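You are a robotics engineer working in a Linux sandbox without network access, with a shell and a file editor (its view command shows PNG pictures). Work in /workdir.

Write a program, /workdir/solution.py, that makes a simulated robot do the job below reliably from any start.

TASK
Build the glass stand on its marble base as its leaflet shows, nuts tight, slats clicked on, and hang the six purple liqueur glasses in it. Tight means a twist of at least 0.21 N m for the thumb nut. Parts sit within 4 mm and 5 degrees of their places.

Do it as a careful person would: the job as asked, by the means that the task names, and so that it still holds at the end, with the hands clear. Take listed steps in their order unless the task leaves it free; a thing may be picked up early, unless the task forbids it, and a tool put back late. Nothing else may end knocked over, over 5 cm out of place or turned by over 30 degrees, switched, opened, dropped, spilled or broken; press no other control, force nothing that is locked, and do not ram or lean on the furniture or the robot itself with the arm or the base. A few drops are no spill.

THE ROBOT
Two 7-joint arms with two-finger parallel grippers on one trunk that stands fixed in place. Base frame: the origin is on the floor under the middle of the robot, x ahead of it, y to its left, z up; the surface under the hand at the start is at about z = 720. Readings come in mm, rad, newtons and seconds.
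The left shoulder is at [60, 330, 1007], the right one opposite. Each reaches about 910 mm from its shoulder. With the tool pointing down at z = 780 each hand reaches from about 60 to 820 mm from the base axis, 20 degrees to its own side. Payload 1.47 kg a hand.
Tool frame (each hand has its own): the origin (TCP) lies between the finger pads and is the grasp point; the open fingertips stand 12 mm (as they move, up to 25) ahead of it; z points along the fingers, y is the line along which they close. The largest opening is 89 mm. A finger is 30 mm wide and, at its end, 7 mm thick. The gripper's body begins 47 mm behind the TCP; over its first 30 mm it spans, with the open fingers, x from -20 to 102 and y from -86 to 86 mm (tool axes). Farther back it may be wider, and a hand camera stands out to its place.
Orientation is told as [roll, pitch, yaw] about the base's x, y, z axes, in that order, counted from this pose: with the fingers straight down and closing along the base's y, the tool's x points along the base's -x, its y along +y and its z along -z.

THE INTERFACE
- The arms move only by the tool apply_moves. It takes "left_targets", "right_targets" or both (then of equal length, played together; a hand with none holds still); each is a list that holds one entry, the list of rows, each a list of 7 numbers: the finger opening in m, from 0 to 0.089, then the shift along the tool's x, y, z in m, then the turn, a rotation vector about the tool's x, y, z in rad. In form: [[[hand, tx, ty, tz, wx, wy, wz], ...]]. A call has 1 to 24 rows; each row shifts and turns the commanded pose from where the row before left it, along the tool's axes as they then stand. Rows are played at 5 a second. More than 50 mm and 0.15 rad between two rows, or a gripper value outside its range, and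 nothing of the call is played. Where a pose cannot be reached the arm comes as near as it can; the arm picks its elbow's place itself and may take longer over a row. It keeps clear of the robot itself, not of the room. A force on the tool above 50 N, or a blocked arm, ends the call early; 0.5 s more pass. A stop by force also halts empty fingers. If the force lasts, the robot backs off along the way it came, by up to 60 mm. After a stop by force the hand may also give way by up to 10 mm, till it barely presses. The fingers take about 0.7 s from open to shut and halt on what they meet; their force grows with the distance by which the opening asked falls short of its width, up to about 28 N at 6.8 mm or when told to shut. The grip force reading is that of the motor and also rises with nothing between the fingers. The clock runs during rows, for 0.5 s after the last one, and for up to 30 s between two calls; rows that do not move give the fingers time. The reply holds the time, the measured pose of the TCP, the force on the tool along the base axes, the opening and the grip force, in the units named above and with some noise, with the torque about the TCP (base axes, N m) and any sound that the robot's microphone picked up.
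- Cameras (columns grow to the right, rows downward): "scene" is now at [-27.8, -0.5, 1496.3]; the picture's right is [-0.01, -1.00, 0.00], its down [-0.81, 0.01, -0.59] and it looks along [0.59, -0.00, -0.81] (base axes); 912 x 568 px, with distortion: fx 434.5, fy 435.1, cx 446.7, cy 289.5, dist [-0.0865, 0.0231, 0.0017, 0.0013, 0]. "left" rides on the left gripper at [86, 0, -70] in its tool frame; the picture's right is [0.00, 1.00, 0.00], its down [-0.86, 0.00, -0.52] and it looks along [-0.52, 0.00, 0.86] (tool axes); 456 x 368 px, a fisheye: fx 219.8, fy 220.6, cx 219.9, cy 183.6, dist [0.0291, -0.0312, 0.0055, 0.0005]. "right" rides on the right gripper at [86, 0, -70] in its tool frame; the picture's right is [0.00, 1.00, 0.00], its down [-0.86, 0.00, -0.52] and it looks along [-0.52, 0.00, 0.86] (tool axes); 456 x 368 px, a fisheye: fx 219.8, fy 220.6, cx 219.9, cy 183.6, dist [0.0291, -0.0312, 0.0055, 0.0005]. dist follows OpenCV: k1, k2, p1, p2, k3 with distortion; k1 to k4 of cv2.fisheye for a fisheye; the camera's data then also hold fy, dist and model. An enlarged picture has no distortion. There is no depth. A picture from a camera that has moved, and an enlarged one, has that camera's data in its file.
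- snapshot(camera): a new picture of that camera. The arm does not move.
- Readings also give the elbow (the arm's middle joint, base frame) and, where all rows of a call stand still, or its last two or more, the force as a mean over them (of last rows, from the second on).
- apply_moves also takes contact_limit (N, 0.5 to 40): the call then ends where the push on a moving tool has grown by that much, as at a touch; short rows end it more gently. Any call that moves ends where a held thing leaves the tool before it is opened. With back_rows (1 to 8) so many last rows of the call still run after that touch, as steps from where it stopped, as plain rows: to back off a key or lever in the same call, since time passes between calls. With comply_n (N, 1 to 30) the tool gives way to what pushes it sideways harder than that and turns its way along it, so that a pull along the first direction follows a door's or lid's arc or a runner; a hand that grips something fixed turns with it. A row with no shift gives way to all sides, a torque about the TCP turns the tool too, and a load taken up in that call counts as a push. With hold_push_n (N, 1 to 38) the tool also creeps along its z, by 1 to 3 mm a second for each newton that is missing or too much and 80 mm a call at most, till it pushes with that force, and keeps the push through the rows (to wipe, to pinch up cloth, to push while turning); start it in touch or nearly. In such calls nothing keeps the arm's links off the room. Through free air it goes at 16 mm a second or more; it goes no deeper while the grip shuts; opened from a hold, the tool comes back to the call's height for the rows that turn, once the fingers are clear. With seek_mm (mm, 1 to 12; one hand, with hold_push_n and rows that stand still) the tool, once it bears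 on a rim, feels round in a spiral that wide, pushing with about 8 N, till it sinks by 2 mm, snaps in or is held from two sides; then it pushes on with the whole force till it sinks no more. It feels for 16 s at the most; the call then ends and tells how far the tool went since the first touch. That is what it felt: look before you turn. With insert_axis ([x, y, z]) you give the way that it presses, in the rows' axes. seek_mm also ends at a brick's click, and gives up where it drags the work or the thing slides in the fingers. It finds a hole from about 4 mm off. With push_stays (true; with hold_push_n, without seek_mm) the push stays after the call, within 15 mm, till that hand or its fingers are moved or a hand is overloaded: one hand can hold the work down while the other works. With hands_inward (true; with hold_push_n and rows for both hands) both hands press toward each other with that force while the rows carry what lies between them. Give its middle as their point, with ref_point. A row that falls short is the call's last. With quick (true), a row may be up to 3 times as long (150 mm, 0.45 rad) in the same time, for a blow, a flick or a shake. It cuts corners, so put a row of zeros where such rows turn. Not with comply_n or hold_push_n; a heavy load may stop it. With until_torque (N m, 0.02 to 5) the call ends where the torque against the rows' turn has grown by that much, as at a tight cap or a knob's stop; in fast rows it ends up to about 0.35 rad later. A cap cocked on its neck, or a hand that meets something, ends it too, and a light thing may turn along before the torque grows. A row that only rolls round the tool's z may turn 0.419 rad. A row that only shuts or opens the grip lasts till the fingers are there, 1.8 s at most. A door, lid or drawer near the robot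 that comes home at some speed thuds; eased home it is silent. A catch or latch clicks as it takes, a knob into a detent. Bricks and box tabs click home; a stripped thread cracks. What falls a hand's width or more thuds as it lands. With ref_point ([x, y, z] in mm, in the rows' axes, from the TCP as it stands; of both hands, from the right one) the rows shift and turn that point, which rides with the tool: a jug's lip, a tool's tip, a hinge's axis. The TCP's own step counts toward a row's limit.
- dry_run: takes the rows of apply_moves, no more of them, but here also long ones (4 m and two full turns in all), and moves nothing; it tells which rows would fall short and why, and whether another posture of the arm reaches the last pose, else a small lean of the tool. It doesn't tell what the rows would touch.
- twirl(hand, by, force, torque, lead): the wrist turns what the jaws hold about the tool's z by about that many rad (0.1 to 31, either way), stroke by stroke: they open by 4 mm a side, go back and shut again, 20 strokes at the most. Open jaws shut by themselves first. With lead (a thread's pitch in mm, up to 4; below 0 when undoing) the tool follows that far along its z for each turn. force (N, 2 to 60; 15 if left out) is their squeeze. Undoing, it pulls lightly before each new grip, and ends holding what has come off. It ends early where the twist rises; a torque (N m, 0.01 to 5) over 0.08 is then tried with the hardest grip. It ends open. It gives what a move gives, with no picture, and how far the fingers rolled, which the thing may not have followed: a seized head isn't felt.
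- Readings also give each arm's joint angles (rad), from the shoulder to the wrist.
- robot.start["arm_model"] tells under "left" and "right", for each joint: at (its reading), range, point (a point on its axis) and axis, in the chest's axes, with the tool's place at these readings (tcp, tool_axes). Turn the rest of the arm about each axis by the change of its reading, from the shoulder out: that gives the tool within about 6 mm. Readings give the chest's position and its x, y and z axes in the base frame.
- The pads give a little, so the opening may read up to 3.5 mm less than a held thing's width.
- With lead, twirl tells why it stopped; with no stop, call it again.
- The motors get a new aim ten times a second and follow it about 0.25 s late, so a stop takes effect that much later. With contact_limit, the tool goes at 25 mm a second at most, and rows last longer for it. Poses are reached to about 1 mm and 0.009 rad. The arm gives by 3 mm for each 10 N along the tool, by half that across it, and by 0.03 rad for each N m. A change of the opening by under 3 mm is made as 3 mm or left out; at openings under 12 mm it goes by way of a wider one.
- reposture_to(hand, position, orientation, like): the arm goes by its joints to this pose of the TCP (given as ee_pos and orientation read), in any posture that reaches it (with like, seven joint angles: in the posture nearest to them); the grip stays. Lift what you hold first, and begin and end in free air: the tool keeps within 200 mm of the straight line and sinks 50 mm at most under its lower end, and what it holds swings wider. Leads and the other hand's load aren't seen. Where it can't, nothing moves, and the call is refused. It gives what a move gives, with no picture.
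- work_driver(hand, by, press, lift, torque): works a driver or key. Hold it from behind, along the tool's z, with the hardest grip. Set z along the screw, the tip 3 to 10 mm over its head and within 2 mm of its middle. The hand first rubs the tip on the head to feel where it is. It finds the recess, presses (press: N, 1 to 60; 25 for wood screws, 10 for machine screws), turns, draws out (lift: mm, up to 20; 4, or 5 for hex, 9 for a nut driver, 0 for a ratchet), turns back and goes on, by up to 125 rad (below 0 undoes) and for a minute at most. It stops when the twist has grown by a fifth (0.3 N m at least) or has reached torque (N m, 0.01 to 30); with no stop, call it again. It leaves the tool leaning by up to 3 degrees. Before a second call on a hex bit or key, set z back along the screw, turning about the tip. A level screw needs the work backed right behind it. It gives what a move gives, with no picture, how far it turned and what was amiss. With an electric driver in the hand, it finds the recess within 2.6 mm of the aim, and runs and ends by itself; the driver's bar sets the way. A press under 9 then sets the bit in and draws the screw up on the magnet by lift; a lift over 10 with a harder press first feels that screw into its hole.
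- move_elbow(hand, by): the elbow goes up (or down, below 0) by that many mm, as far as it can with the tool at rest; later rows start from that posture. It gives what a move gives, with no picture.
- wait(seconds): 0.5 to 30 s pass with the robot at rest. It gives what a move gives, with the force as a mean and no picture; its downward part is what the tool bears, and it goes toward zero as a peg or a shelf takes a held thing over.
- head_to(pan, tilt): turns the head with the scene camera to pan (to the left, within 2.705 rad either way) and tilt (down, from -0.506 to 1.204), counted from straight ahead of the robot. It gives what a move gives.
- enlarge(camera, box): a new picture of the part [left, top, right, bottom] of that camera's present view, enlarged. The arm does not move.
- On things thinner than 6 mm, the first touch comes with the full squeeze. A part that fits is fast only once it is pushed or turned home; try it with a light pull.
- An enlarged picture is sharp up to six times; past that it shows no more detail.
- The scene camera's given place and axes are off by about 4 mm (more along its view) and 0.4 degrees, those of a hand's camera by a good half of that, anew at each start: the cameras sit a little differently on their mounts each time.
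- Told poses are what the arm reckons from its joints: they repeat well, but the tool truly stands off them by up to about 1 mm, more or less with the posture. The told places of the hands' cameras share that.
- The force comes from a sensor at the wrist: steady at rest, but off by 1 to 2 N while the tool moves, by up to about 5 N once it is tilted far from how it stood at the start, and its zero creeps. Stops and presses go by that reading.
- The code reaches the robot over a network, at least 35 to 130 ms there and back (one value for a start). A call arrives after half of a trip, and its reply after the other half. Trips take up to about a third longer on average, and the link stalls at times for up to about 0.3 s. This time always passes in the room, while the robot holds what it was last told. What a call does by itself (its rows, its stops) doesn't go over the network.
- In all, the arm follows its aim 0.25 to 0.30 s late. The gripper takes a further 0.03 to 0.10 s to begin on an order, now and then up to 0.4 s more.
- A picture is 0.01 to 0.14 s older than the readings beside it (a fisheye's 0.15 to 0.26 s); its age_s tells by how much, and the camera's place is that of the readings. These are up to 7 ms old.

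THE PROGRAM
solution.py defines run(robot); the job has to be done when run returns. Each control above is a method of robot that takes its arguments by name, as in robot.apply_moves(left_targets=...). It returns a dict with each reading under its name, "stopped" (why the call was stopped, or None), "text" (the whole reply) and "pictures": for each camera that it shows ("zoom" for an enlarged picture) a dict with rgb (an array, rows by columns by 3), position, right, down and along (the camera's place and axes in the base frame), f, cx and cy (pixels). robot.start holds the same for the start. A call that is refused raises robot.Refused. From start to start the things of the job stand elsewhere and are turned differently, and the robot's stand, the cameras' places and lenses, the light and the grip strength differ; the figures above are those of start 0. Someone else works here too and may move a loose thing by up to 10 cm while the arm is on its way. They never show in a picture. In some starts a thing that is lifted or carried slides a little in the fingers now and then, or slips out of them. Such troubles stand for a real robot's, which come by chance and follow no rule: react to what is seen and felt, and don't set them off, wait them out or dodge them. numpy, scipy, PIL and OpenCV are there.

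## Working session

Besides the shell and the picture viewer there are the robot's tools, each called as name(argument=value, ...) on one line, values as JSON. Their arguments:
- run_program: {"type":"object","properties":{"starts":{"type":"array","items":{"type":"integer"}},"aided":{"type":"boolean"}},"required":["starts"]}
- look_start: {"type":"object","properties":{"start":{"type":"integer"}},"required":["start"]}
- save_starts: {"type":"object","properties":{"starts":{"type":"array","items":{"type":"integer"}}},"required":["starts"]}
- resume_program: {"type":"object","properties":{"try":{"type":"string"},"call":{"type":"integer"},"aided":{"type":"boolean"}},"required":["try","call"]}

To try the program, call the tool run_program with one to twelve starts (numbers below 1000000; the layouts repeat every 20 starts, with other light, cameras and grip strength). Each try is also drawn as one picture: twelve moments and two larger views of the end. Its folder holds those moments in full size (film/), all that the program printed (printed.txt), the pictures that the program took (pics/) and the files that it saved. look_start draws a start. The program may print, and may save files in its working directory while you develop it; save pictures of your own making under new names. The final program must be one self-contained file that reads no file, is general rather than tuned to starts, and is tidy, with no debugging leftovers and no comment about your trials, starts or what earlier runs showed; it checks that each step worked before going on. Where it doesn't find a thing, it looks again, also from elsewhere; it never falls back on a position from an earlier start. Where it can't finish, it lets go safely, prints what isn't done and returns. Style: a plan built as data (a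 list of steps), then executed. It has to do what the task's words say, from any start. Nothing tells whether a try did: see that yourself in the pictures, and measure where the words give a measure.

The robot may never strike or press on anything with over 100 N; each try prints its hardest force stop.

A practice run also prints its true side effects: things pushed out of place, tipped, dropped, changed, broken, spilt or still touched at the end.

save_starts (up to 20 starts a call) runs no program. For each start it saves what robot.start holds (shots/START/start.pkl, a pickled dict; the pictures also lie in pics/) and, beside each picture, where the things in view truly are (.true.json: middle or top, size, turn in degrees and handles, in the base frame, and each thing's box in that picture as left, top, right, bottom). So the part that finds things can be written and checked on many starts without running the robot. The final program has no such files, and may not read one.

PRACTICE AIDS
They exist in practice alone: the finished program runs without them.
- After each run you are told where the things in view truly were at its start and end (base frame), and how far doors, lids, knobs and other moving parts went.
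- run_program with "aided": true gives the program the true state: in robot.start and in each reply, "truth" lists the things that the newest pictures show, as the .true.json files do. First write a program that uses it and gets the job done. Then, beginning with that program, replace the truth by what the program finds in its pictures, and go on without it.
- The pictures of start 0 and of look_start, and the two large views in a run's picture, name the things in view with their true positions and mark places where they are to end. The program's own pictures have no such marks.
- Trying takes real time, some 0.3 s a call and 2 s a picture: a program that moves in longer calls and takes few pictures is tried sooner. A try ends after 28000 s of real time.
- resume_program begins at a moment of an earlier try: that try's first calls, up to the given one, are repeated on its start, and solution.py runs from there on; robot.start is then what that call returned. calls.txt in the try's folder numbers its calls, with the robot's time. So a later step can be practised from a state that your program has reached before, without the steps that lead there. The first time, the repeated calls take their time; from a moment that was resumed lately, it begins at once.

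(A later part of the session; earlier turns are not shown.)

View /tmp/m1.png

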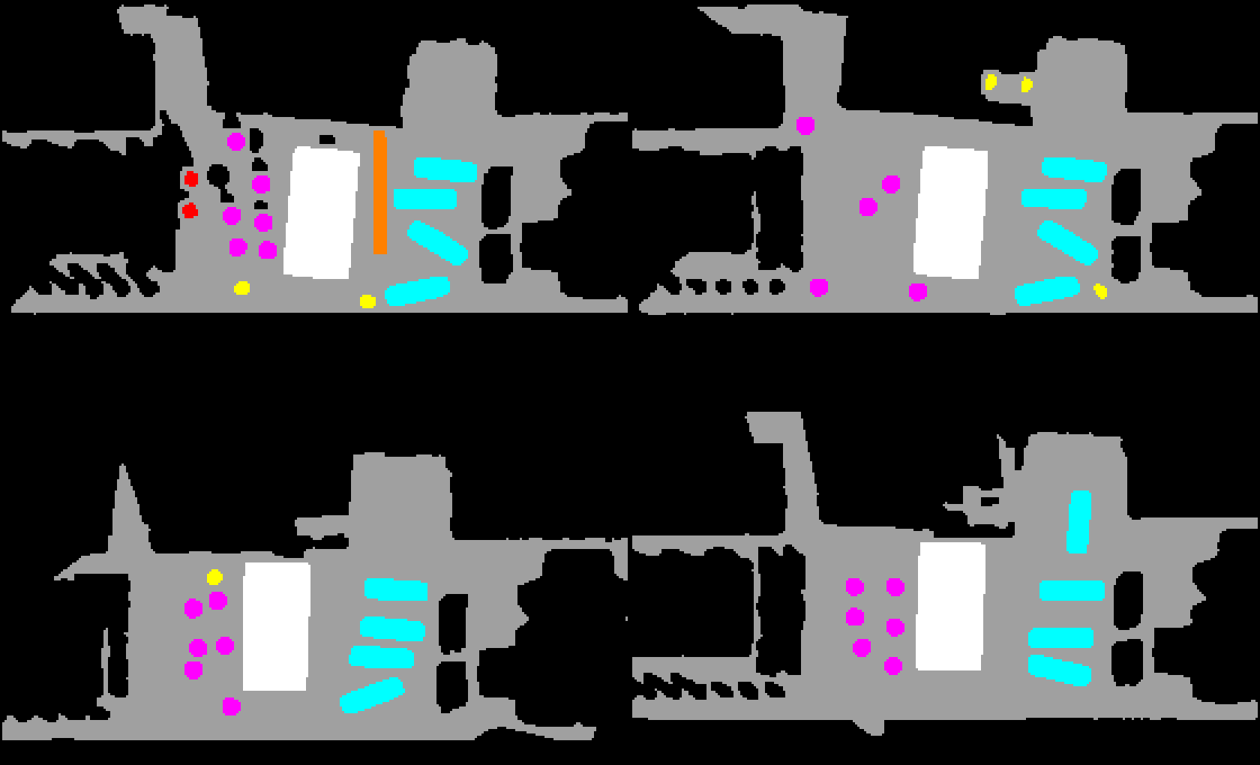

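View /tmp/m.png

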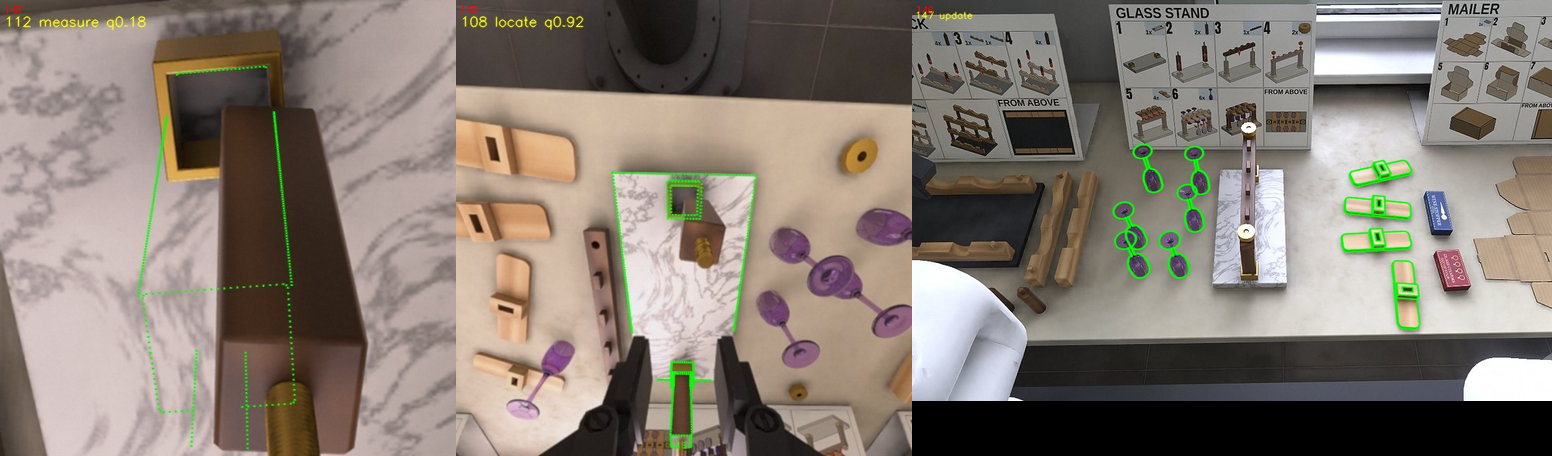

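```bash
cd /workdir; wc -l src/*.py dev/*.py | tail -60; cat dev/build.sh; cat src/a_geometry.py
```

```text
   442 src/a_geometry.py
   308 src/b_vision.py
   149 src/c_arm.py
   196 src/d_bench.py
   634 src/e_job.py
    45 dev/cam.py
    18 dev/col.py
  1729 dev/core.py
    22 dev/drop.py
    34 dev/drop2.py
    33 dev/drop3.py
    62 dev/e1.py
    43 dev/e2.py
    18 dev/e3.py
    17 dev/e4.py
    26 dev/e5.py
    15 dev/e7.py
     8 dev/ed.py
    47 dev/ex.py
   106 dev/hooks.py
    13 dev/ld.py
    17 dev/m0.py
    18 dev/m1.py
    30 dev/m2.py
    84 dev/meas.py
     7 dev/mlog.py
    17 dev/mo.py
    14 dev/mont.py
     1 dev/none.py
    17 dev/off.py
   256 dev/p.py
    25 dev/st.py
    19 dev/t1.py
    15 dev/t10.py
    29 dev/t11.py
    34 dev/t12.py
    30 dev/t13.py
     8 dev/t14.py
     8 dev/t15.py
    20 dev/t16.py
     6 dev/t17.py
    45 dev/t18.py
    12 dev/t19.py
    21 dev/t2.py
    12 dev/t20.py
     9 dev/t21.py
    18 dev/t22.py
    20 dev/t23.py
    11 dev/t24.py
    20 dev/t3.py
    13 dev/t4.py
    23 dev/t5.py
    17 dev/t6.py
    26 dev/t7.py
    20 dev/t8.py
    39 dev/t9.py
     1 dev/u6.py
    42 dev/vw.py
  4969 total
#!/bin/bash
# build.sh [dev files...]  -> /workdir/solution.py ; always also dev/core.py
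cd /workdir; cat src/*.py > dev/core.py
if [ -n "$1" ]; then cat dev/core.py dev/hooks.py "$@" > solution.py; else cp dev/core.py solution.py; fi
python -m py_compile solution.py
"""Builds the glass stand on its marble base and hangs the six liqueur glasses in it.

Lengths are in mm and angles in rad. A pose is a 4 x 4 matrix in the robot's base frame. A part's own frame
has its origin in the middle of its underside; the stand's frame lies on the table, with x along the beam.
"""
from copy import copy
from dataclasses import dataclass
from functools import cached_property
from itertools import islice, product

import cv2
import numpy as np
from scipy import ndimage
from scipy.spatial.transform import Rotation

# The kit, and where the leaflet puts its parts in the stand's frame.
TABLE = 720.0
SLAB_SIZE, SLAB_TOP, SOCKET_TOP = (280.0, 140.0), 20.0, 40.0
POST_X, POST_LENGTH, STUD_LENGTH = 118.0, 112.0, 31.0
BEAM_HEIGHT, TENON_HEIGHT, TENON_X = 18.0, 14.0, (78.0, 26.0, -26.0, -78.0)
NUT_HEIGHT, THREAD_PITCH = 16.0, 1.25
SLAT_LENGTH, SLAT_PLATE, SLAT_HEIGHT = 136.0, 7.0, 21.0
GLASS_HEIGHT, GLASS_X, GLASS_Y, GLASS_Z = 109.6, (52.0, 0.0, -52.0), 48.0, 50.8
POST_TOP = SLAB_TOP + POST_LENGTH
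BEAM_TOP = POST_TOP + BEAM_HEIGHT


class Trouble(Exception):
    """A step did not work out."""


# ---------------------------------------------------------------------------------------------- poses

def frame(x=0.0, y=0.0, z=0.0, yaw=0.0):
    c, s = np.cos(yaw), np.sin(yaw)
    return np.array([[c, -s, 0, x], [s, c, 0, y], [0, 0, 1, z], [0, 0, 0, 1.0]])


def pitched(angle):
    return pose_of(turn([0, angle, 0]), 0)


def pose_of(axes, position):
    pose = np.eye(4)
    pose[:3, :3], pose[:3, 3] = axes, position
    return pose


def turn(vector):
    return Rotation.from_rotvec(vector).as_matrix()


def turn_between(a, b):
    """The rotation vector, in base axes, that takes pose a's axes to pose b's."""
    return Rotation.from_matrix(b[:3, :3] @ a[:3, :3].T).as_rotvec()


def inverse(pose):
    return np.linalg.inv(pose)


def carry(pose, points):
    return np.asarray(points, float) @ pose[:3, :3].T + pose[:3, 3]


def nudged(pose, step, pivot=(0, 0, 0)):
    """The pose shifted by step[:3] and turned by step[3:], in base axes, about its own point `pivot`."""
    point, spin = carry(pose, pivot), turn(step[3:6])
    return pose_of(spin @ pose[:3, :3], point + spin @ (pose[:3, 3] - point) + step[:3])


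def shifted(pose, x=0.0, y=0.0, z=0.0):
    return frame(x, y, z) @ pose


def heading(pose):
    """The yaw of a part or of a tool, read from its y axis."""
    return np.arctan2(-pose[0, 1], pose[1, 1])


def lean(pose):
    return np.arccos(min(1.0, abs(pose[2, 2])))


def wrap(angle, period=2 * np.pi):
    return (angle + period / 2) % period - period / 2


def apart(a, b):
    return np.linalg.norm(a[:2, 3] - b[:2, 3])


def distance(a, b):
    return np.linalg.norm(a[:3, 3] - b[:3, 3])


def angle_between(a, b):
    return np.linalg.norm(turn_between(a, b))


def ramp(value, zero, one):
    return np.clip((value - zero) / (one - zero), 0, 1)


# --------------------------------------------------------------------------------------------- shapes

def rectangle(length, width, x=0.0, y=0.0):
    return np.array([[1, -1], [1, 1], [-1, 1], [-1, -1]]) * [length / 2, width / 2] + [x, y]


def circle(diameter, x=0.0, corners=24, phase=0.0):
    angles = (np.arange(corners) + phase) * 2 * np.pi / corners
    return np.c_[np.cos(angles), np.sin(angles)] * diameter / 2 + [x, 0]


def chamfered(length, width, cut):
    corners = zip(rectangle(length, width - 2 * cut), rectangle(length - 2 * cut, width), (-1, 1, -1, 1))
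    return np.array([point for *pair, order in corners for point in pair[::order]])


def rounded(length, width, radius):
    arcs = circle(2 * radius, corners=16)[np.arange(17) % 16]
    middles = rectangle(length - 2 * radius, width - 2 * radius)[[1, 2, 3, 0]]
    return np.vstack([middle + arcs[4 * i:4 * i + 5] for i, middle in enumerate(middles)])


class Shape:
    """A body as points along its edges, to match with pictures, and as convex solids, which hide things.

    Each point has the normals of the two faces that meet there. A soft edge shows only as an outline.
    """

    def __init__(self):
        self.points, self.tangents, self.faces = np.zeros((0, 3)), np.zeros((0, 3)), np.zeros((0, 2, 3))
        self.soft, self.solids = np.zeros(0, bool), []

    def edge(self, a, b, faces, soft=False):
        a, b = np.array(a, float), np.array(b, float)
        length = np.linalg.norm(b - a)
        count = max(1, int(length))
        self.points = np.r_[self.points, a + np.outer((np.arange(count) + 0.5) / count, b - a)]
        self.tangents = np.r_[self.tangents, [(b - a) / length] * count]
        self.faces = np.r_[self.faces, [faces] * count]
        self.soft = np.r_[self.soft, [soft] * count]

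    def prism(self, outline, low, high, top_outline=None, soft=(), hidden=(), bevel=0.0):
        """Adds an upright prism or frustum; `soft` and `hidden` name its "top", "side" or "bottom" edges."""
        under = np.c_[outline, np.full(len(outline), low)]
        over = np.c_[outline if top_outline is None else top_outline, np.full(len(outline), high)]
        normals = np.cross(np.roll(under, -1, 0) - under, over - under)
        normals /= np.linalg.norm(normals, axis=1, keepdims=True)
        for i in range(len(outline)):
            edges = {"top": (over[i - 1], over[i], [[0, 0, 1], normals[i - 1]]),
                     "side": (under[i], over[i], [normals[i], normals[i - 1]]),
                     "bottom": (under[i - 1], under[i], [[0, 0, -1], normals[i - 1]])}
            for name, (a, b, faces) in edges.items():
                inwards = np.sum(faces, axis=0) * bevel / 2 * (name != "side")
                if name not in hidden:
                    self.edge(a - inwards, b - inwards, faces, name in soft)
        self.solids.append((np.r_[normals, [[0, 0, 1], [0, 0, -1]]], np.r_[(normals * under).sum(1), high, -low]))
        return self

    def lathe(self, profile, corners=24):
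        """Adds a round body, given as (height, diameter) pairs, that shows only as an outline."""
        bands = [np.tile([0.0, 0.0, -1.0], (corners, 1))]
        for (low, under), (high, over) in zip(profile, profile[1:]):
            self.prism(circle(under, 0, corners), low, high, circle(over, 0, corners), ("side",), ("top", "bottom"))
            bands.append(self.solids[-1][0][:corners])
        for (z, diameter), below, above in zip(profile, bands, bands[1:] + [-bands[0]]):
            ring = at_heights(circle(diameter, 0, corners), z)
            for i in range(corners):
                self.edge(ring[i - 1], ring[i], [below[i - 1], above[i - 1]], True)
        return self

    def add(self, other, pose):
        axes = pose[:3, :3].T
        self.points = np.r_[self.points, carry(pose, other.points)]
        self.tangents, self.faces = np.r_[self.tangents, other.tangents @ axes], np.r_[self.faces, other.faces @ axes]
        self.soft = np.r_[self.soft, other.soft]
        self.solids += other.solids_at(pose)
        return self

    def hole(self, outline, z, facing=1):
        for a, b in zip(outline, np.roll(outline, -1, 0)):
            self.edge([*a, z], [*b, z], [[0, 0, facing]] * 2)
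        return self

    def solids_at(self, pose, margin=0.0):
        turned = [(normals @ pose[:3, :3].T, offsets) for normals, offsets in self.solids]
        return [(normals, offsets + normals @ pose[:3, 3] + margin) for normals, offsets in turned]

    @cached_property
    def cloud(self):
        """The edge points thinned to one in each 4 mm cube, for clearance checks."""
        return self.points[np.unique(np.round(self.points / 4), axis=0, return_index=True)[1]]

    @cached_property
    def middle(self):
        return (self.points.min(0) + self.points.max(0)) / 2


def base_shape():
    shape = Shape().prism(rectangle(*SLAB_SIZE), 2, SLAB_TOP, hidden=("bottom", "side"), bevel=1.2)
    for x in (POST_X, -POST_X):
        shape.prism(rectangle(31.6, 31.6, x), SLAB_TOP, SOCKET_TOP).hole(rectangle(25.1, 25.1, x), SOCKET_TOP)
    return shape


def stud_shape(low):
    tip = POST_LENGTH + STUD_LENGTH
    shape = Shape().prism(circle(7.8), low, tip - 1.5, soft=("side",), hidden=("top", "bottom"))
    return shape.prism(circle(7.8), tip - 1.5, tip, circle(5.8), hidden=("side", "bottom"))


def post_shape():
    return stud_shape(POST_LENGTH).prism(chamfered(23.6, 23.6, 0.8), 0, POST_LENGTH, soft=("side",), bevel=1.2)


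def beam_shape():
    shape = Shape().prism(rectangle(266.0, 24.0), 0, BEAM_HEIGHT)
    for x in TENON_X:
        shape.prism(rectangle(16.6, 7.4, x), BEAM_HEIGHT, BEAM_HEIGHT + TENON_HEIGHT)
    return shape.hole(circle(9.55, POST_X), BEAM_HEIGHT).hole(circle(9.55, -POST_X), BEAM_HEIGHT)


def nut_shape():
    shape = Shape().prism(circle(29.1, corners=12, phase=0.5), 6, NUT_HEIGHT, soft=("side",))
    shape.prism(circle(17.0), 1.2, 6, soft=("side",), hidden=("top",))
    return shape.hole(circle(8.6), NUT_HEIGHT).hole(circle(8.6), 1.2, -1)


def slat_shape():
    shape = Shape().prism(rounded(38.0, SLAT_LENGTH, 8.8), 0, SLAT_PLATE, soft=("side",))
    return shape.prism(rectangle(38.0, 23.7), SLAT_PLATE, SLAT_HEIGHT).hole(rectangle(18.9, 8.9), SLAT_HEIGHT)


def glass_shape():
    """A glass, upside down."""
    bowl = [(0, 34.8), (10, 35.0), (20, 35.5), (30, 33.5), (40, 27.3), (47, 19.0), (53, 8.0)]
    return Shape().lathe([(107.9, 35.6), (GLASS_HEIGHT, 35.0)], corners=48).lathe(bowl + [(59, 5.2), (100, 5.2)])


def finger_shape():
    """The outline of the open fingertips as a hand's camera sees it, in the tool frame."""
    shape, faces = Shape(), [[1, 0, 0]] * 2
    for side in (1, -1):
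        for a, b in (((12, 44.45, 10.3), (-10, 44.45, 10.3)), ((-13.5, 44.45, 6), (-13.5, 44.45, -9)),
                     ((16.5, 46.5, 9.3), (16.5, 50.5, 9.3))):
            shape.edge(np.multiply(a, (1, side, 1)), np.multiply(b, (1, side, 1)), faces)
    return shape


def at_heights(outline, *heights):
    return np.array([[x, y, z] for z in heights for x, y in outline], float)


def lattice(xs, ys):
    return [(x, y) for x in xs for y in ys]


def yawed(period, count):
    return [(wrap(period * i / count, period), 0) for i in range(count)]


@dataclass(eq=False)
class Kind:
    """A kind of part in one way of resting: its shape, how it is spotted and how it is held."""
    name: str
    count: int
    shape: Shape
    period: float              # the yaw after which it looks the same
    yaws: int                  # so many yaws are tried within that period
    probes: list               # (colour, weight, points); a negative weight means "not this colour"
    doubts: tuple = ((0, 0),)  # the turns, as (yaw, pitch), that only its edges tell apart
    sure: float = 0.55         # a find counts from this score on
    grips: tuple = ()          # (width, pose of the point between the fingertips), to build with it or to right it
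    spare_grips: tuple = ()    # further ones, only to move it
    righted: object = None     # if it has fallen over, what a quarter turn makes of it, as a part in its frame

    @cached_property
    def height(self):
        return self.shape.points[:, 2].max()

    @cached_property
    def radius(self):
        return np.linalg.norm(self.shape.cloud[:, :2], axis=1).max()

    @cached_property
    def upright(self):
        return self.righted.kind.upright if self.righted else self

    def toppled(self, name, *looks, **holds):
        """This kind, tipped over so that its top points along x."""
        points = carry(pitched(np.pi / 2), self.shape.points)
        low, high = points.min(0), points.max(0)
        rest = frame(-(low[0] + high[0]) / 2, 0, -low[2]) @ pitched(np.pi / 2)
        return Kind(name, self.count, Shape().add(self.shape, rest), *looks, **holds, righted=Part(self, rest))


@dataclass(eq=False)
class Part:
    kind: Kind
    pose: np.ndarray
    quality: float = 1.0

    @property
    def cloud(self):
        return carry(self.pose, self.kind.shape.cloud)

    @property
    def lowest(self):
        return carry(self.pose, self.kind.shape.points)[:, 2].min()

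    def solids(self, margin=0.0):
        return self.kind.shape.solids_at(self.pose, margin)

    def within(self, pose):
        """The part, given in a frame that has this pose."""
        return Part(self.kind, pose @ self.pose, self.quality)


def slanted(width, xs, z, slants):
    """Grips that lean toward a fallen part's top; with a slant below 0, the camera is on the low side."""
    return [(width, frame(x, 0, z) @ pitched(abs(slant)) @ frame(yaw=np.pi * (slant < 0)))
            for x, slant in product(xs, slants)]


def level(width, xs, z):
    return [(width, frame(x, 0, z, yaw)) for x in xs for yaw in (0, np.pi)]


BASE = Kind("base", 1, base_shape(), np.pi, 90, [
    ("brass", 1, at_heights(np.r_[rectangle(28, 28, POST_X), rectangle(28, 28, -POST_X)], 38)),
    ("marble", 1, at_heights(lattice((-130, -65, 0, 65, 130), (-60, -30, 30, 60)), 20)),
    ("marble", -0.5, at_heights(lattice((-100, -30, 30, 100), (-82, 82)), 20))])
POST = Kind("post", 2, post_shape(), np.pi / 2, 1, [
    ("walnut", 1, at_heights(circle(17, corners=4), 10, 35, 60, 85, 108)),
    ("brass", 1, at_heights([(0, 0)], 120, 126, 132, 138)),
    ("walnut", -0.3, at_heights(circle(44, corners=8), 112))], yawed(np.pi / 2, 6), grips=[(24, frame(z=85))])
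BEAM = Kind("beam", 1, beam_shape(), np.pi, 120, [
    ("walnut", 1, at_heights(lattice(np.linspace(-128, 128, 9), (-7, 7)), 18)),
    ("walnut", -0.5, at_heights(lattice((-125, -60, 0, 60, 125), (-22, 22)), 10)),
    ("walnut", -0.3, at_heights(lattice((-142, 142), (0,)), 10)),
    ("dark", 0.3, at_heights(lattice((-POST_X, POST_X), (0,)), 18))],
    grips=[(24, frame(z=4))], spare_grips=[(24, frame(z=12.8)), (7.4, frame(TENON_X[1], 0, 23.5))])
NUT = Kind("nut", 2, nut_shape(), np.pi / 6, 1, [
    ("brass", 1, at_heights(circle(21, corners=10), 16)),
    ("brass", -0.7, at_heights(circle(42, corners=10), 12))], yawed(np.pi / 6, 3), 0.5, [(28, frame(z=6))])
SLAT = Kind("slat", 4, slat_shape(), np.pi, 36, [
    ("beech", 1, at_heights(lattice((-13, 13), (-60, -42, -24, 24, 42, 60)), 7)),
    ("beech", -0.5, at_heights(lattice((-27, 27), (-55, -30, 30, 55)), 4)),
    ("beech", -0.3, at_heights(lattice((-8, 8), (-76, 76)), 4)),
    ("dark", 0.5, at_heights(lattice((-5, 0, 5), (0,)), 21))],
    grips=[(24, frame(z=9.5))], spare_grips=[(38, frame(z=3, yaw=np.pi / 2))])
GLASS = Kind("glass", 6, glass_shape(), np.pi / 12, 1, [
    ("purple", 1, at_heights(circle(29, corners=12), 109)),
    ("purple", 0.7, at_heights(circle(16, corners=4), 15, 35)),
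    ("purple", -0.5, at_heights(circle(44, corners=12), 109))], sure=0.4, grips=[(36, frame(z=99))])
KINDS = (POST, BEAM, NUT, SLAT, GLASS)
STUD = Kind("stud", 2, stud_shape(POST_LENGTH + BEAM_HEIGHT + 1), np.pi / 12, 1, [])

LYING_POST = POST.toppled("lying post", 2 * np.pi, 72, [
    ("walnut", 1, at_heights(lattice(range(-65, 40, 20), (-6, 6)), 24)),
    ("brass", 0.6, at_heights(lattice((50, 56, 62, 68), (0,)), 15)),
    ("walnut", -0.5, at_heights(lattice((-55, -15, 25), (-25, 25)) + [(-86, 0), (58, -12), (58, 12)], 12))],
    [(0, pitch) for pitch in (0, -0.14, -0.28, -0.42, 0.14)], 0.6,
    grips=slanted(24, (12, -8), 14, (0.8, 0.5, -0.5)), spare_grips=level(24, (-10, -45, 25), 10))
LYING_GLASS = GLASS.toppled("lying glass", 2 * np.pi, 48, [
    ("purple", 1, at_heights(lattice((-48, -36, -24), (-9, 0, 9)), 22)),
    ("purple", 0.5, at_heights(lattice((0, 15, 30, 45, 54), (0,)), 20)),
    ("purple", -0.5, at_heights(lattice((15, 35), (-14, 14)) + [(-68, 0), (-35, -28), (-35, 28)], 18))],
    [(0, pitch) for pitch in (0, -0.11, -0.22, 0.15)], 0.6,
    grips=slanted(35, (-37,), 14.5, (0.9, -0.6)), spare_grips=level(35, (-35,), 8))
LYING_NUT = NUT.toppled("lying nut", 2 * np.pi, 1, [
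    ("brass", 1, at_heights(lattice((-2, 2), (-5, 0, 5)), 16)),
    ("brass", -0.7, at_heights(circle(46, corners=10), 12))],
    [(yaw, pitch) for yaw, _ in yawed(2 * np.pi, 12) for pitch in (0, -0.7)], 0.6,
    grips=slanted(28, (3,), 14, (0.9, -0.65)), spare_grips=level(28, (3,), 6))
UPTURNED_NUT = LYING_NUT.toppled("upturned nut", NUT.period, 1, [
    ("brass", 1, at_heights(circle(21, corners=10), 10)),
    ("brass", -0.7, at_heights(circle(42, corners=10), 6))],
    NUT.doubts, grips=slanted(28, (-4.5,), 9, (-0.52,)), spare_grips=level(28, (0,), 2.5))
LYING_SLAT = SLAT.toppled("lying slat", 2 * np.pi, 72, [
    ("beech", 1, at_heights(lattice((-7,), (-60, -42, -24, 24, 42, 60)), 12, 34)),
    ("beech", 0.3, at_heights(lattice((5,), (-6, 6)), 34)),
    ("beech", -0.5, at_heights(lattice((-33, 19), (-55, -30, 30, 55)) + [(-7, -80), (-7, 80)], 19))],
    yawed(2 * np.pi, 2), 0.6, grips=slanted(24, (7.8,), 15, (0.9,)) + slanted(24, (10.4,), 17, (-0.65,)),
    spare_grips=[(21, frame(z=24, yaw=yaw)) for yaw in (np.pi / 2, -np.pi / 2)])
FALLEN = (LYING_POST, LYING_GLASS, LYING_NUT, UPTURNED_NUT, LYING_SLAT)


def joined(parts):
    shape = Shape()
    for part in parts:
        shape.add(part.kind.shape, part.pose)
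    return shape


def fingertip(opening):
    """How far the fingertips stand ahead of the TCP at this opening."""
    return float(np.interp(opening, (0, 12, 24, 36, 50, 70, 89), (24, 24.9, 24.8, 24.2, 22.8, 18.5, 12)))


def hand_boxes(opening):
    """The gripper as boxes (low corner, high corner) in the tool frame; each reaches back to the wrist."""
    tip, half = fingertip(opening), opening / 2
    knuckle = np.interp(opening, (0, 24, 44, 89), (52, 63, 72, 87))
    boxes = [((-32, -54, -250), (32, 54, -46)), ((-40, -54, -250), (40, 54, -80)),
             ((-62, -25, -250), (0, 25, -83)), ((0, -16, -250), (105, 16, -64))]
    for low, high, depth, wide in ((half, half + 7, tip, 15), (half, half + 13, tip - 10, 15),
                                   (half, half + 20, tip - 38, 19), (half, half + 34, tip - 50, 19),
                                   (half, knuckle, tip - 60, 9)):
        boxes += [((-wide, low, -250), (wide, high, depth)), ((-wide, -high, -250), (wide, -low, depth))]
    return np.array(boxes, float)


def hand_corners(opening):
    return np.array([corner for low, high in hand_boxes(opening) for corner in product(*zip(low, high))])


def box_solid(pose, low, high):
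    normals = np.r_[pose[:3, :3].T, -pose[:3, :3].T]
    return normals, np.r_[high, -np.asarray(low)] + normals @ pose[:3, 3]


def gap(points, solids):
    """About how far the points keep from the convex solids; below 0 where one is inside."""
    if not len(points):
        return np.inf
    return min(((points @ normals.T - offsets).max(1).min() for normals, offsets in solids), default=np.inf)


def behind(points, eye, solids):
    """Which points have one of the convex solids between themselves and the eye."""
    hidden, rays = np.zeros(len(points), bool), eye - points
    for normals, offsets in solids:
        rate = rays @ normals.T
        cross = (offsets - points @ normals.T) / np.where(np.abs(rate) < 1e-9, 1e-9, rate)
        hidden |= np.where(rate < 0, cross, 0).max(1) < np.where(rate < 0, 1, cross).min(1)
    return hidden
```

```bash
cd /workdir; cat src/b_vision.py
```

```text
# --------------------------------------------------------------------------------------------- vision

def chroma(rgb):
    """Redness and yellowness of each pixel, whatever its brightness."""
    logs = np.log(cv2.GaussianBlur(rgb.astype(np.float32), (0, 0), 0.9) + 4)
    return np.stack([logs[..., 0] - logs[..., 1], logs[..., 1] - logs[..., 2]], -1)


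def camera_pose(picture):
    left, _, right = np.linalg.svd(np.array([picture["right"], picture["down"], picture["along"]], float).T)
    return pose_of(left @ right, picture["position"])


class Camera:
    """One camera: its lens, the colour it gives the table, and the error of its told place."""

    def __init__(self, robot, name):
        self.robot, self.name, self.lens = robot, name, robot.start["pictures"][name]
        self.correction = np.eye(4)
        self.size = np.array(self.lens["rgb"].shape[1::-1])
        table = at_heights(lattice(range(300, 700, 6), range(-400, 400, 6)), TABLE)
        u, v = np.clip(self.pixels(camera_pose(self.lens), table), 0, self.size - 1).astype(int).T
        colours = chroma(self.lens["rgb"])[v, u][self.lens["rgb"][v, u, 1] > 70]
        self.tint = np.array([0.09, 0.15])
        for radius in (0.12, 0.08, 0.05, 0.05):
            near = colours[np.linalg.norm(colours - self.tint, axis=1) < radius]
            self.tint = np.median(near, axis=0) if len(near) else self.tint

    def pixels(self, told, points):
        """About where the points lie in the camera's whole picture; good enough for aiming."""
        local = carry(inverse(told), points)
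        radius = np.hypot(local[:, 0], local[:, 1]) + 1e-9
        angle = np.minimum(np.arctan2(radius, local[:, 2]), 1.4)
        spread = angle if self.lens["model"] == "fisheye" else np.tan(angle)
        return local[:, :2] * (spread / radius)[:, None] * self.lens["f"] + [self.lens["cx"], self.lens["cy"]]

    def enlarge(self, told, points, blockers=()):
        """An enlarged view that takes in the points, as far as the camera can."""
        pixels = np.clip(self.pixels(told, points), 0, self.size)
        middle = (pixels.min(0) + pixels.max(0)) / 2
        half = np.clip(np.ptp(pixels, axis=0) * 0.54 + 6, 32, self.size / 2 - 2)
        middle = np.clip(middle, half + 1, self.size - half - 1)
        box = [float(value) for value in np.r_[middle - half, middle + half]]
        return View(self.robot.enlarge(camera=self.name, box=box)["pictures"]["zoom"], self, blockers)


class View:
    """An enlarged picture, with the solids known to block parts of it."""

    def __init__(self, picture, camera, blockers=()):
        self.rgb, self.camera, self.blockers = picture["rgb"], camera, list(blockers)
        self.told, self.focal = camera_pose(picture), picture["f"]
        self.centre = np.array([picture["cx"], picture["cy"]])
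        self.size = np.array(self.rgb.shape[1::-1])
        self.lab = cv2.cvtColor(self.rgb.astype(np.float32) / 255, cv2.COLOR_RGB2Lab)

    @property
    def pose(self):
        return self.told @ self.camera.correction

    def past(self, parts, margin=1.0):
        """The same view, with these parts among what blocks it."""
        view = copy(self)
        view.blockers = self.blockers + [solid for part in parts for solid in part.solids(margin)]
        return view

    def project(self, points, pose=None):
        pose = self.pose if pose is None else pose
        local = (points - pose[:3, 3]) @ pose[:3, :3]
        return local[..., :2] / np.maximum(local[..., 2:], 1.0) * self.focal + self.centre

    def shows(self, points, border=4):
        pixels = self.project(points)
        inside = ((pixels > border) & (pixels < self.size - border)).all(-1)
        return inside & ~behind(points, self.pose[:3, 3], self.blockers)

    def scale(self, point):
        """Pixels to a millimetre at this point."""
        return self.focal / max(1.0, (point - self.pose[:3, 3]) @ self.pose[:3, 2])

    @cached_property
    def colours(self):
        """For each material, how much each pixel looks like it, from 0 to 1."""
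        red, yellow = np.moveaxis(chroma(self.rgb) - self.camera.tint.astype(np.float32), -1, 0)
        hue, strength = np.degrees(np.arctan2(red, yellow)), np.hypot(red, yellow)
        light = cv2.GaussianBlur(self.lab[..., 0], (0, 0), 0.9)
        pale = (strength < 0.15) & (light > 30)
        shade = light / (np.median(light[pale]) if pale.mean() > 0.02 else 65.0)
        brightest = cv2.dilate(light, np.ones((25, 25), np.uint8))
        contrast = cv2.morphologyEx(light, cv2.MORPH_GRADIENT, np.ones((5, 5), np.uint8)) / (light + 20)
        return {
            "brass": ramp(yellow, 0.12, 0.28) * ramp(hue, 27, 20) * ramp(hue, -30, -20),
            "beech": (ramp(red, 0.02, 0.06) * ramp(hue, 12, 20) * ramp(yellow, -0.12, -0.07)
                      * ramp(shade - 0.25 * ramp(hue, 48, 70), 0.55, 0.72)),
            "walnut": (ramp(red, 0.025, 0.07) * ramp(hue, 24, 34) * ramp(yellow, -0.2, -0.13)
                       * ramp(shade - 0.15 * ramp(hue, 55, 80), 0.95, 0.78)),
            "purple": ramp(yellow, -0.13, -0.23) * ramp(red, -0.02, 0.05) * ramp(hue, 115, 130),
            "marble": ramp(yellow, -0.04, -0.09) * ramp(strength, 0.3, 0.22) * ramp(shade, 0.5, 0.7),
            "table": ((strength < 0.11) & (shade > 0.35) | (light > 93)) & (contrast < 0.06),
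            "dark": ramp(light / (brightest + 1), 0.7, 0.45)}

    def colour_at(self, colour, points):
        """The likeness to that material at points given as a 2D array of places; NaN outside the picture."""
        pixels = self.project(points).astype(np.float32)
        return cv2.remap(self.colours[colour].astype(np.float32), pixels[..., 0], pixels[..., 1],
                         cv2.INTER_LINEAR, borderMode=cv2.BORDER_CONSTANT, borderValue=np.nan)

    def bare_top(self, points, seeds):
        """Which of the points show plain table that stretches, with no edge between, to some of the seeds."""
        regions = ndimage.label(ndimage.binary_opening(self.colours["table"], iterations=2))[0]
        u, v = np.moveaxis(np.round(self.project(points)).clip(-1, self.size).astype(int) + 1, -1, 0)
        regions = np.pad(regions, 1)[v, u]
        return (regions > 0) & (np.bincount(regions[seeds], minlength=regions.max() + 1) > 10)[regions]


def spot(view, kind, middle, radius, floor=TABLE, cell=2.5):
    """Poses within `radius` of `middle` at which the colours suit an upright part, best first."""
    pad = int(max(np.linalg.norm(points[:, :2], axis=1).max() for _, _, points in kind.probes) / cell) + 2
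    half = int(radius / cell)
    steps = np.arange(-half - pad, half + pad + 1) * cell
    xs, ys = np.meshgrid(middle[0] + steps, middle[1] + steps, indexing="ij")
    layers = {(colour, z): np.nan_to_num(view.colour_at(colour, np.stack([xs, ys, 0 * xs + floor + z], -1)), nan=0.45)
              for colour, _, points in kind.probes for z in set(points[:, 2])}
    span = 2 * half + 1
    best, best_yaw = np.full((span, span), -1.0), np.zeros((span, span))
    for yaw in np.arange(kind.yaws) * kind.period / kind.yaws:
        score = np.zeros((span, span), np.float32)
        for colour, weight, points in kind.probes:
            cells = np.round(carry(frame(yaw=yaw), points)[:, :2] / cell).astype(int) + pad
            for (i, j), z in zip(cells, points[:, 2]):
                score += layers[colour, z][i:i + span, j:j + span] * (weight / len(points))
        best_yaw[score > best] = yaw
        best = np.maximum(best, score)
    best = cv2.GaussianBlur(best, (0, 0), 0.7) / sum(weight for _, weight, _ in kind.probes if weight > 0)
    peaks = np.argwhere((best == ndimage.maximum_filter(best, 7)) & (best > 0.45))
    poses = (frame(xs[i + pad, j + pad], ys[i + pad, j + pad], floor, best_yaw[i, j])
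             for i, j in sorted(peaks, key=lambda peak: -best[tuple(peak)])[:60])
    return list(islice((pose for pose in poses if in_sight(view, kind, pose)), 2 * kind.count + 3))


def in_sight(view, kind, pose):
    points = np.vstack([points for _, weight, points in kind.probes if weight > 0])
    return view.shows(carry(pose, points)).mean() > 0.8


def match_edges(view, shape, pose, eye, reach):
    """For the shape's visible edge points: the point, the normal in the picture, the edge found, its strength."""
    local_eye = carry(inverse(pose), eye[:3, 3])
    facing = np.einsum("ijk,ik->ij", shape.faces, local_eye - shape.points) > 0
    chosen = np.flatnonzero(np.where(shape.soft, facing[:, 0] ^ facing[:, 1], facing.any(1)))
    chosen = chosen[view.shows(carry(pose, shape.points[chosen]), 6)]
    chosen = chosen[::1 + len(chosen) // 700]
    chosen = chosen[~behind(shape.points[chosen], local_eye, shape.solids_at(np.eye(4), -0.7))]
    points = shape.points[chosen]
    pixels = view.project(carry(pose, points), eye)
    along = view.project(carry(pose, points + shape.tangents[chosen]), eye) - pixels
    length = np.linalg.norm(along, axis=1)
    keep = length > 0.3 * view.scale(carry(pose, shape.middle))
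    points, pixels, along = points[keep], pixels[keep], along[keep] / length[keep, None]
    normals = along[:, ::-1] * [1, -1]
    if not len(points):
        return points, normals, pixels, np.zeros(0)
    offsets = np.arange(-int(reach) - 3.0, int(reach) + 4.0)
    profile = 0
    for side in (-2.0, 0.0, 2.0):
        grid = (pixels[:, None] + normals[:, None] * offsets[:, None] + side * along[:, None]).astype(np.float32)
        profile = profile + cv2.remap(view.lab, grid[..., 0], grid[..., 1], cv2.INTER_LINEAR,
                                      borderMode=cv2.BORDER_REPLICATE) / 3
    slope = np.sqrt((ndimage.gaussian_filter1d(profile, 1.0, axis=1, order=1) ** 2 * [1, 3, 3]).sum(2))
    peak = (slope >= np.roll(slope, 1, 1)) & (slope >= np.roll(slope, -1, 1)) & (np.abs(offsets) <= reach)
    merit = np.sqrt(slope) * peak * np.exp(-0.5 * (offsets / reach) ** 2)
    rows, best = np.arange(len(points)), np.clip(merit.argmax(1), 1, len(offsets) - 2)
    before, at, after = slope[rows, best - 1], slope[rows, best], slope[rows, best + 1]
    offset = offsets[best] + np.clip(0.5 * (before - after) / np.minimum(before - 2 * at + after, -1e-6), -0.5, 0.5)
    return points, normals, pixels + normals * offset[:, None], ramp(at, 0.4, 1.6) * (merit.max(1) > 0)


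@dataclass
class Fit:
    pose: np.ndarray
    quality: float       # the share of the visible edge points that lie on an edge of the picture


def fit(shape, pose, views, freedom, search=3.0, axes=np.eye(3), pivot=None, camera_freedom=None):
    """Moves the shape till its edges lie on those in the views.

    `freedom` is the spread expected of its shift and of its turn about `pivot`, along `axes`; `search` is how far,
    in mm, edges are first looked for. With `camera_freedom`, the correction of the views' camera is fitted too.
    """
    spread = np.r_[freedom, np.zeros(6) if camera_freedom is None else camera_freedom].astype(float)
    free, pivot = np.flatnonzero(spread), shape.middle if pivot is None else pivot
    scales = [view.scale(carry(pose, shape.middle)) for view in views]
    least = [max(2.0, 0.4 * scale) for scale in scales]

    def unpack(values):
        step = np.zeros(12)
        step[free] = values * spread[free]
        return nudged(pose, np.r_[axes @ step[:3], axes @ step[3:6]], pivot), nudged(np.eye(4), step[6:])

    def misses(values, matches):
        moved, change = unpack(values)
        return np.concatenate([((view.project(carry(moved, points), view.pose @ change) - found) * normals).sum(1)
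                               for view, (points, normals, found, _) in zip(views, matches)])

    values = np.zeros(len(free))
    for share in (1.0, 0.7, 0.45, 0.25, 0.12, 0.0):
        moved, change = unpack(values)
        reaches = [max(low, share * search * scale) for low, scale in zip(least, scales)]
        matches = [match_edges(view, shape, moved, view.pose @ change, reach) for view, reach in zip(views, reaches)]
        strength = np.concatenate([match[3] for match in matches])
        counts = np.array([len(match[3]) for match in matches])
        reach, say = np.repeat(reaches, counts), np.repeat(np.minimum(1, 150 / (counts + 1)), counts)
        if len(strength) < 12:
            return Fit(pose, 0.0)
        miss = misses(values, matches)
        slopes = np.array([misses(values + 0.01 * unit, matches) - miss for unit in np.eye(len(free))]).T / 0.01
        step = np.zeros(len(free))
        for _ in range(4):
            weight = say * strength / (1 + ((miss + slopes @ step) / (0.4 * reach)) ** 2) / (1.0 + reach) ** 2
            step = np.linalg.solve(slopes.T @ (slopes * weight[:, None]) + np.eye(len(free)),
                                   -slopes.T @ (weight * miss) - values)
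        values = values + step
    moved, change = unpack(values)
    if camera_freedom is not None:
        views[0].camera.correction = views[0].camera.correction @ change
    quality = (strength * ramp(np.abs(miss + slopes @ step), 0.75 * reach, 0.4 * reach)).mean()
    return Fit(moved, float(quality))


def best_fit(shape, guesses, *how):
    return max((fit(shape, guess, *how) for guess in guesses), key=lambda result: result.quality, default=Fit(None, 0))


def along_and_across(pose):
    hops = [frame(x) for x in (-22, -14, -8, -4, 4, 8, 14, 22)] + [frame(y=y) for y in (-9, -4, 4, 9)]
    return [pose @ hop for hop in hops + [frame(yaw=-0.06), frame(yaw=0.06)]]


def climb(shape, guesses, *how, beside=along_and_across):
    """The best fit, tried again from places beside it for as long as that improves it."""
    best = best_fit(shape, guesses, *how)
    while 0 < best.quality < 0.9:
        again = best_fit(shape, beside(best.pose), *how)
        if again.quality < best.quality + 0.02:
            break
        best = again
    return best


def likeness(view, kind, pose):
    """How well the colours in the view suit the part at this pose, from 0 to 1."""
    score = total = 0.0
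    for colour, weight, points in kind.probes:
        points = carry(pose, points)
        points = points[view.shows(points, 1)]
        if len(points):
            score += weight * view.colour_at(colour, points[None]).mean()
            total += max(weight, 0)
    return max(0.0, score / total) if total else 0.0


def find(view, kind, middle, radius, floor=TABLE):
    """The upright parts of this kind that the view shows near `middle`."""
    found = [refine(view, kind, guess) for guess in spot(view, kind, middle, radius, floor)]
    return distinct([part for part in found if part.quality > kind.sure])


def outline(view, kind, guess):
    """The fit of an upright part's edges near the guess."""
    search = climb if kind is BEAM or kind.righted and kind.upright is not NUT else best_fit
    result = search(kind.shape, variants(kind, guess), [view], upright(kind, 4), 4)
    result = best_fit(kind.shape, variants(kind, result.pose, 0.25), [view], upright(kind, 2), 2)
    loosely = fit(kind.shape, result.pose, [view], np.add(upright(kind, 1), (0, 0, 1, 0.004, 0.004, 0)), 1)
    return Fit(result.pose, max(result.quality, loosely.quality))


def refine(view, kind, guess):
    """The part as the view shows it near the guess, with a score for its edges and its colours."""
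    result = outline(view, kind, guess)
    return Part(kind, result.pose, result.quality * np.sqrt(likeness(view, kind, result.pose)))


def gone(view, part):
    """Whether the view shows the part's place with neither its colours nor its edges there."""
    return (in_sight(view, part.kind, part.pose) and likeness(view, part.kind, part.pose) < 0.25
            and outline(view, part.kind, part.pose).quality < 0.6)


def distinct(parts):
    """The parts, surest first, without those that would take up the same room as a surer one."""
    kept = []
    for part in sorted(parts, key=lambda part: -part.quality):
        if all(gap(part.cloud, other.solids()) > 0.5 for other in kept):
            kept.append(part)
    return kept


def variants(kind, pose, share=1.0):
    """The pose at the turns that the part's colours do not tell apart, or at a share of these turns."""
    poses = [pose @ frame(yaw=share * yaw) @ pitched(share * pitch) for yaw, pitch in kind.doubts]
    return [shifted(new, z=Part(kind, pose).lowest - Part(kind, new).lowest) for new in poses]


def upright(kind, shift):
    """The freedom of a part that stands on something level."""
    return (shift, shift, 0, 0, 0, 0 if kind is GLASS else 0.15)
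```

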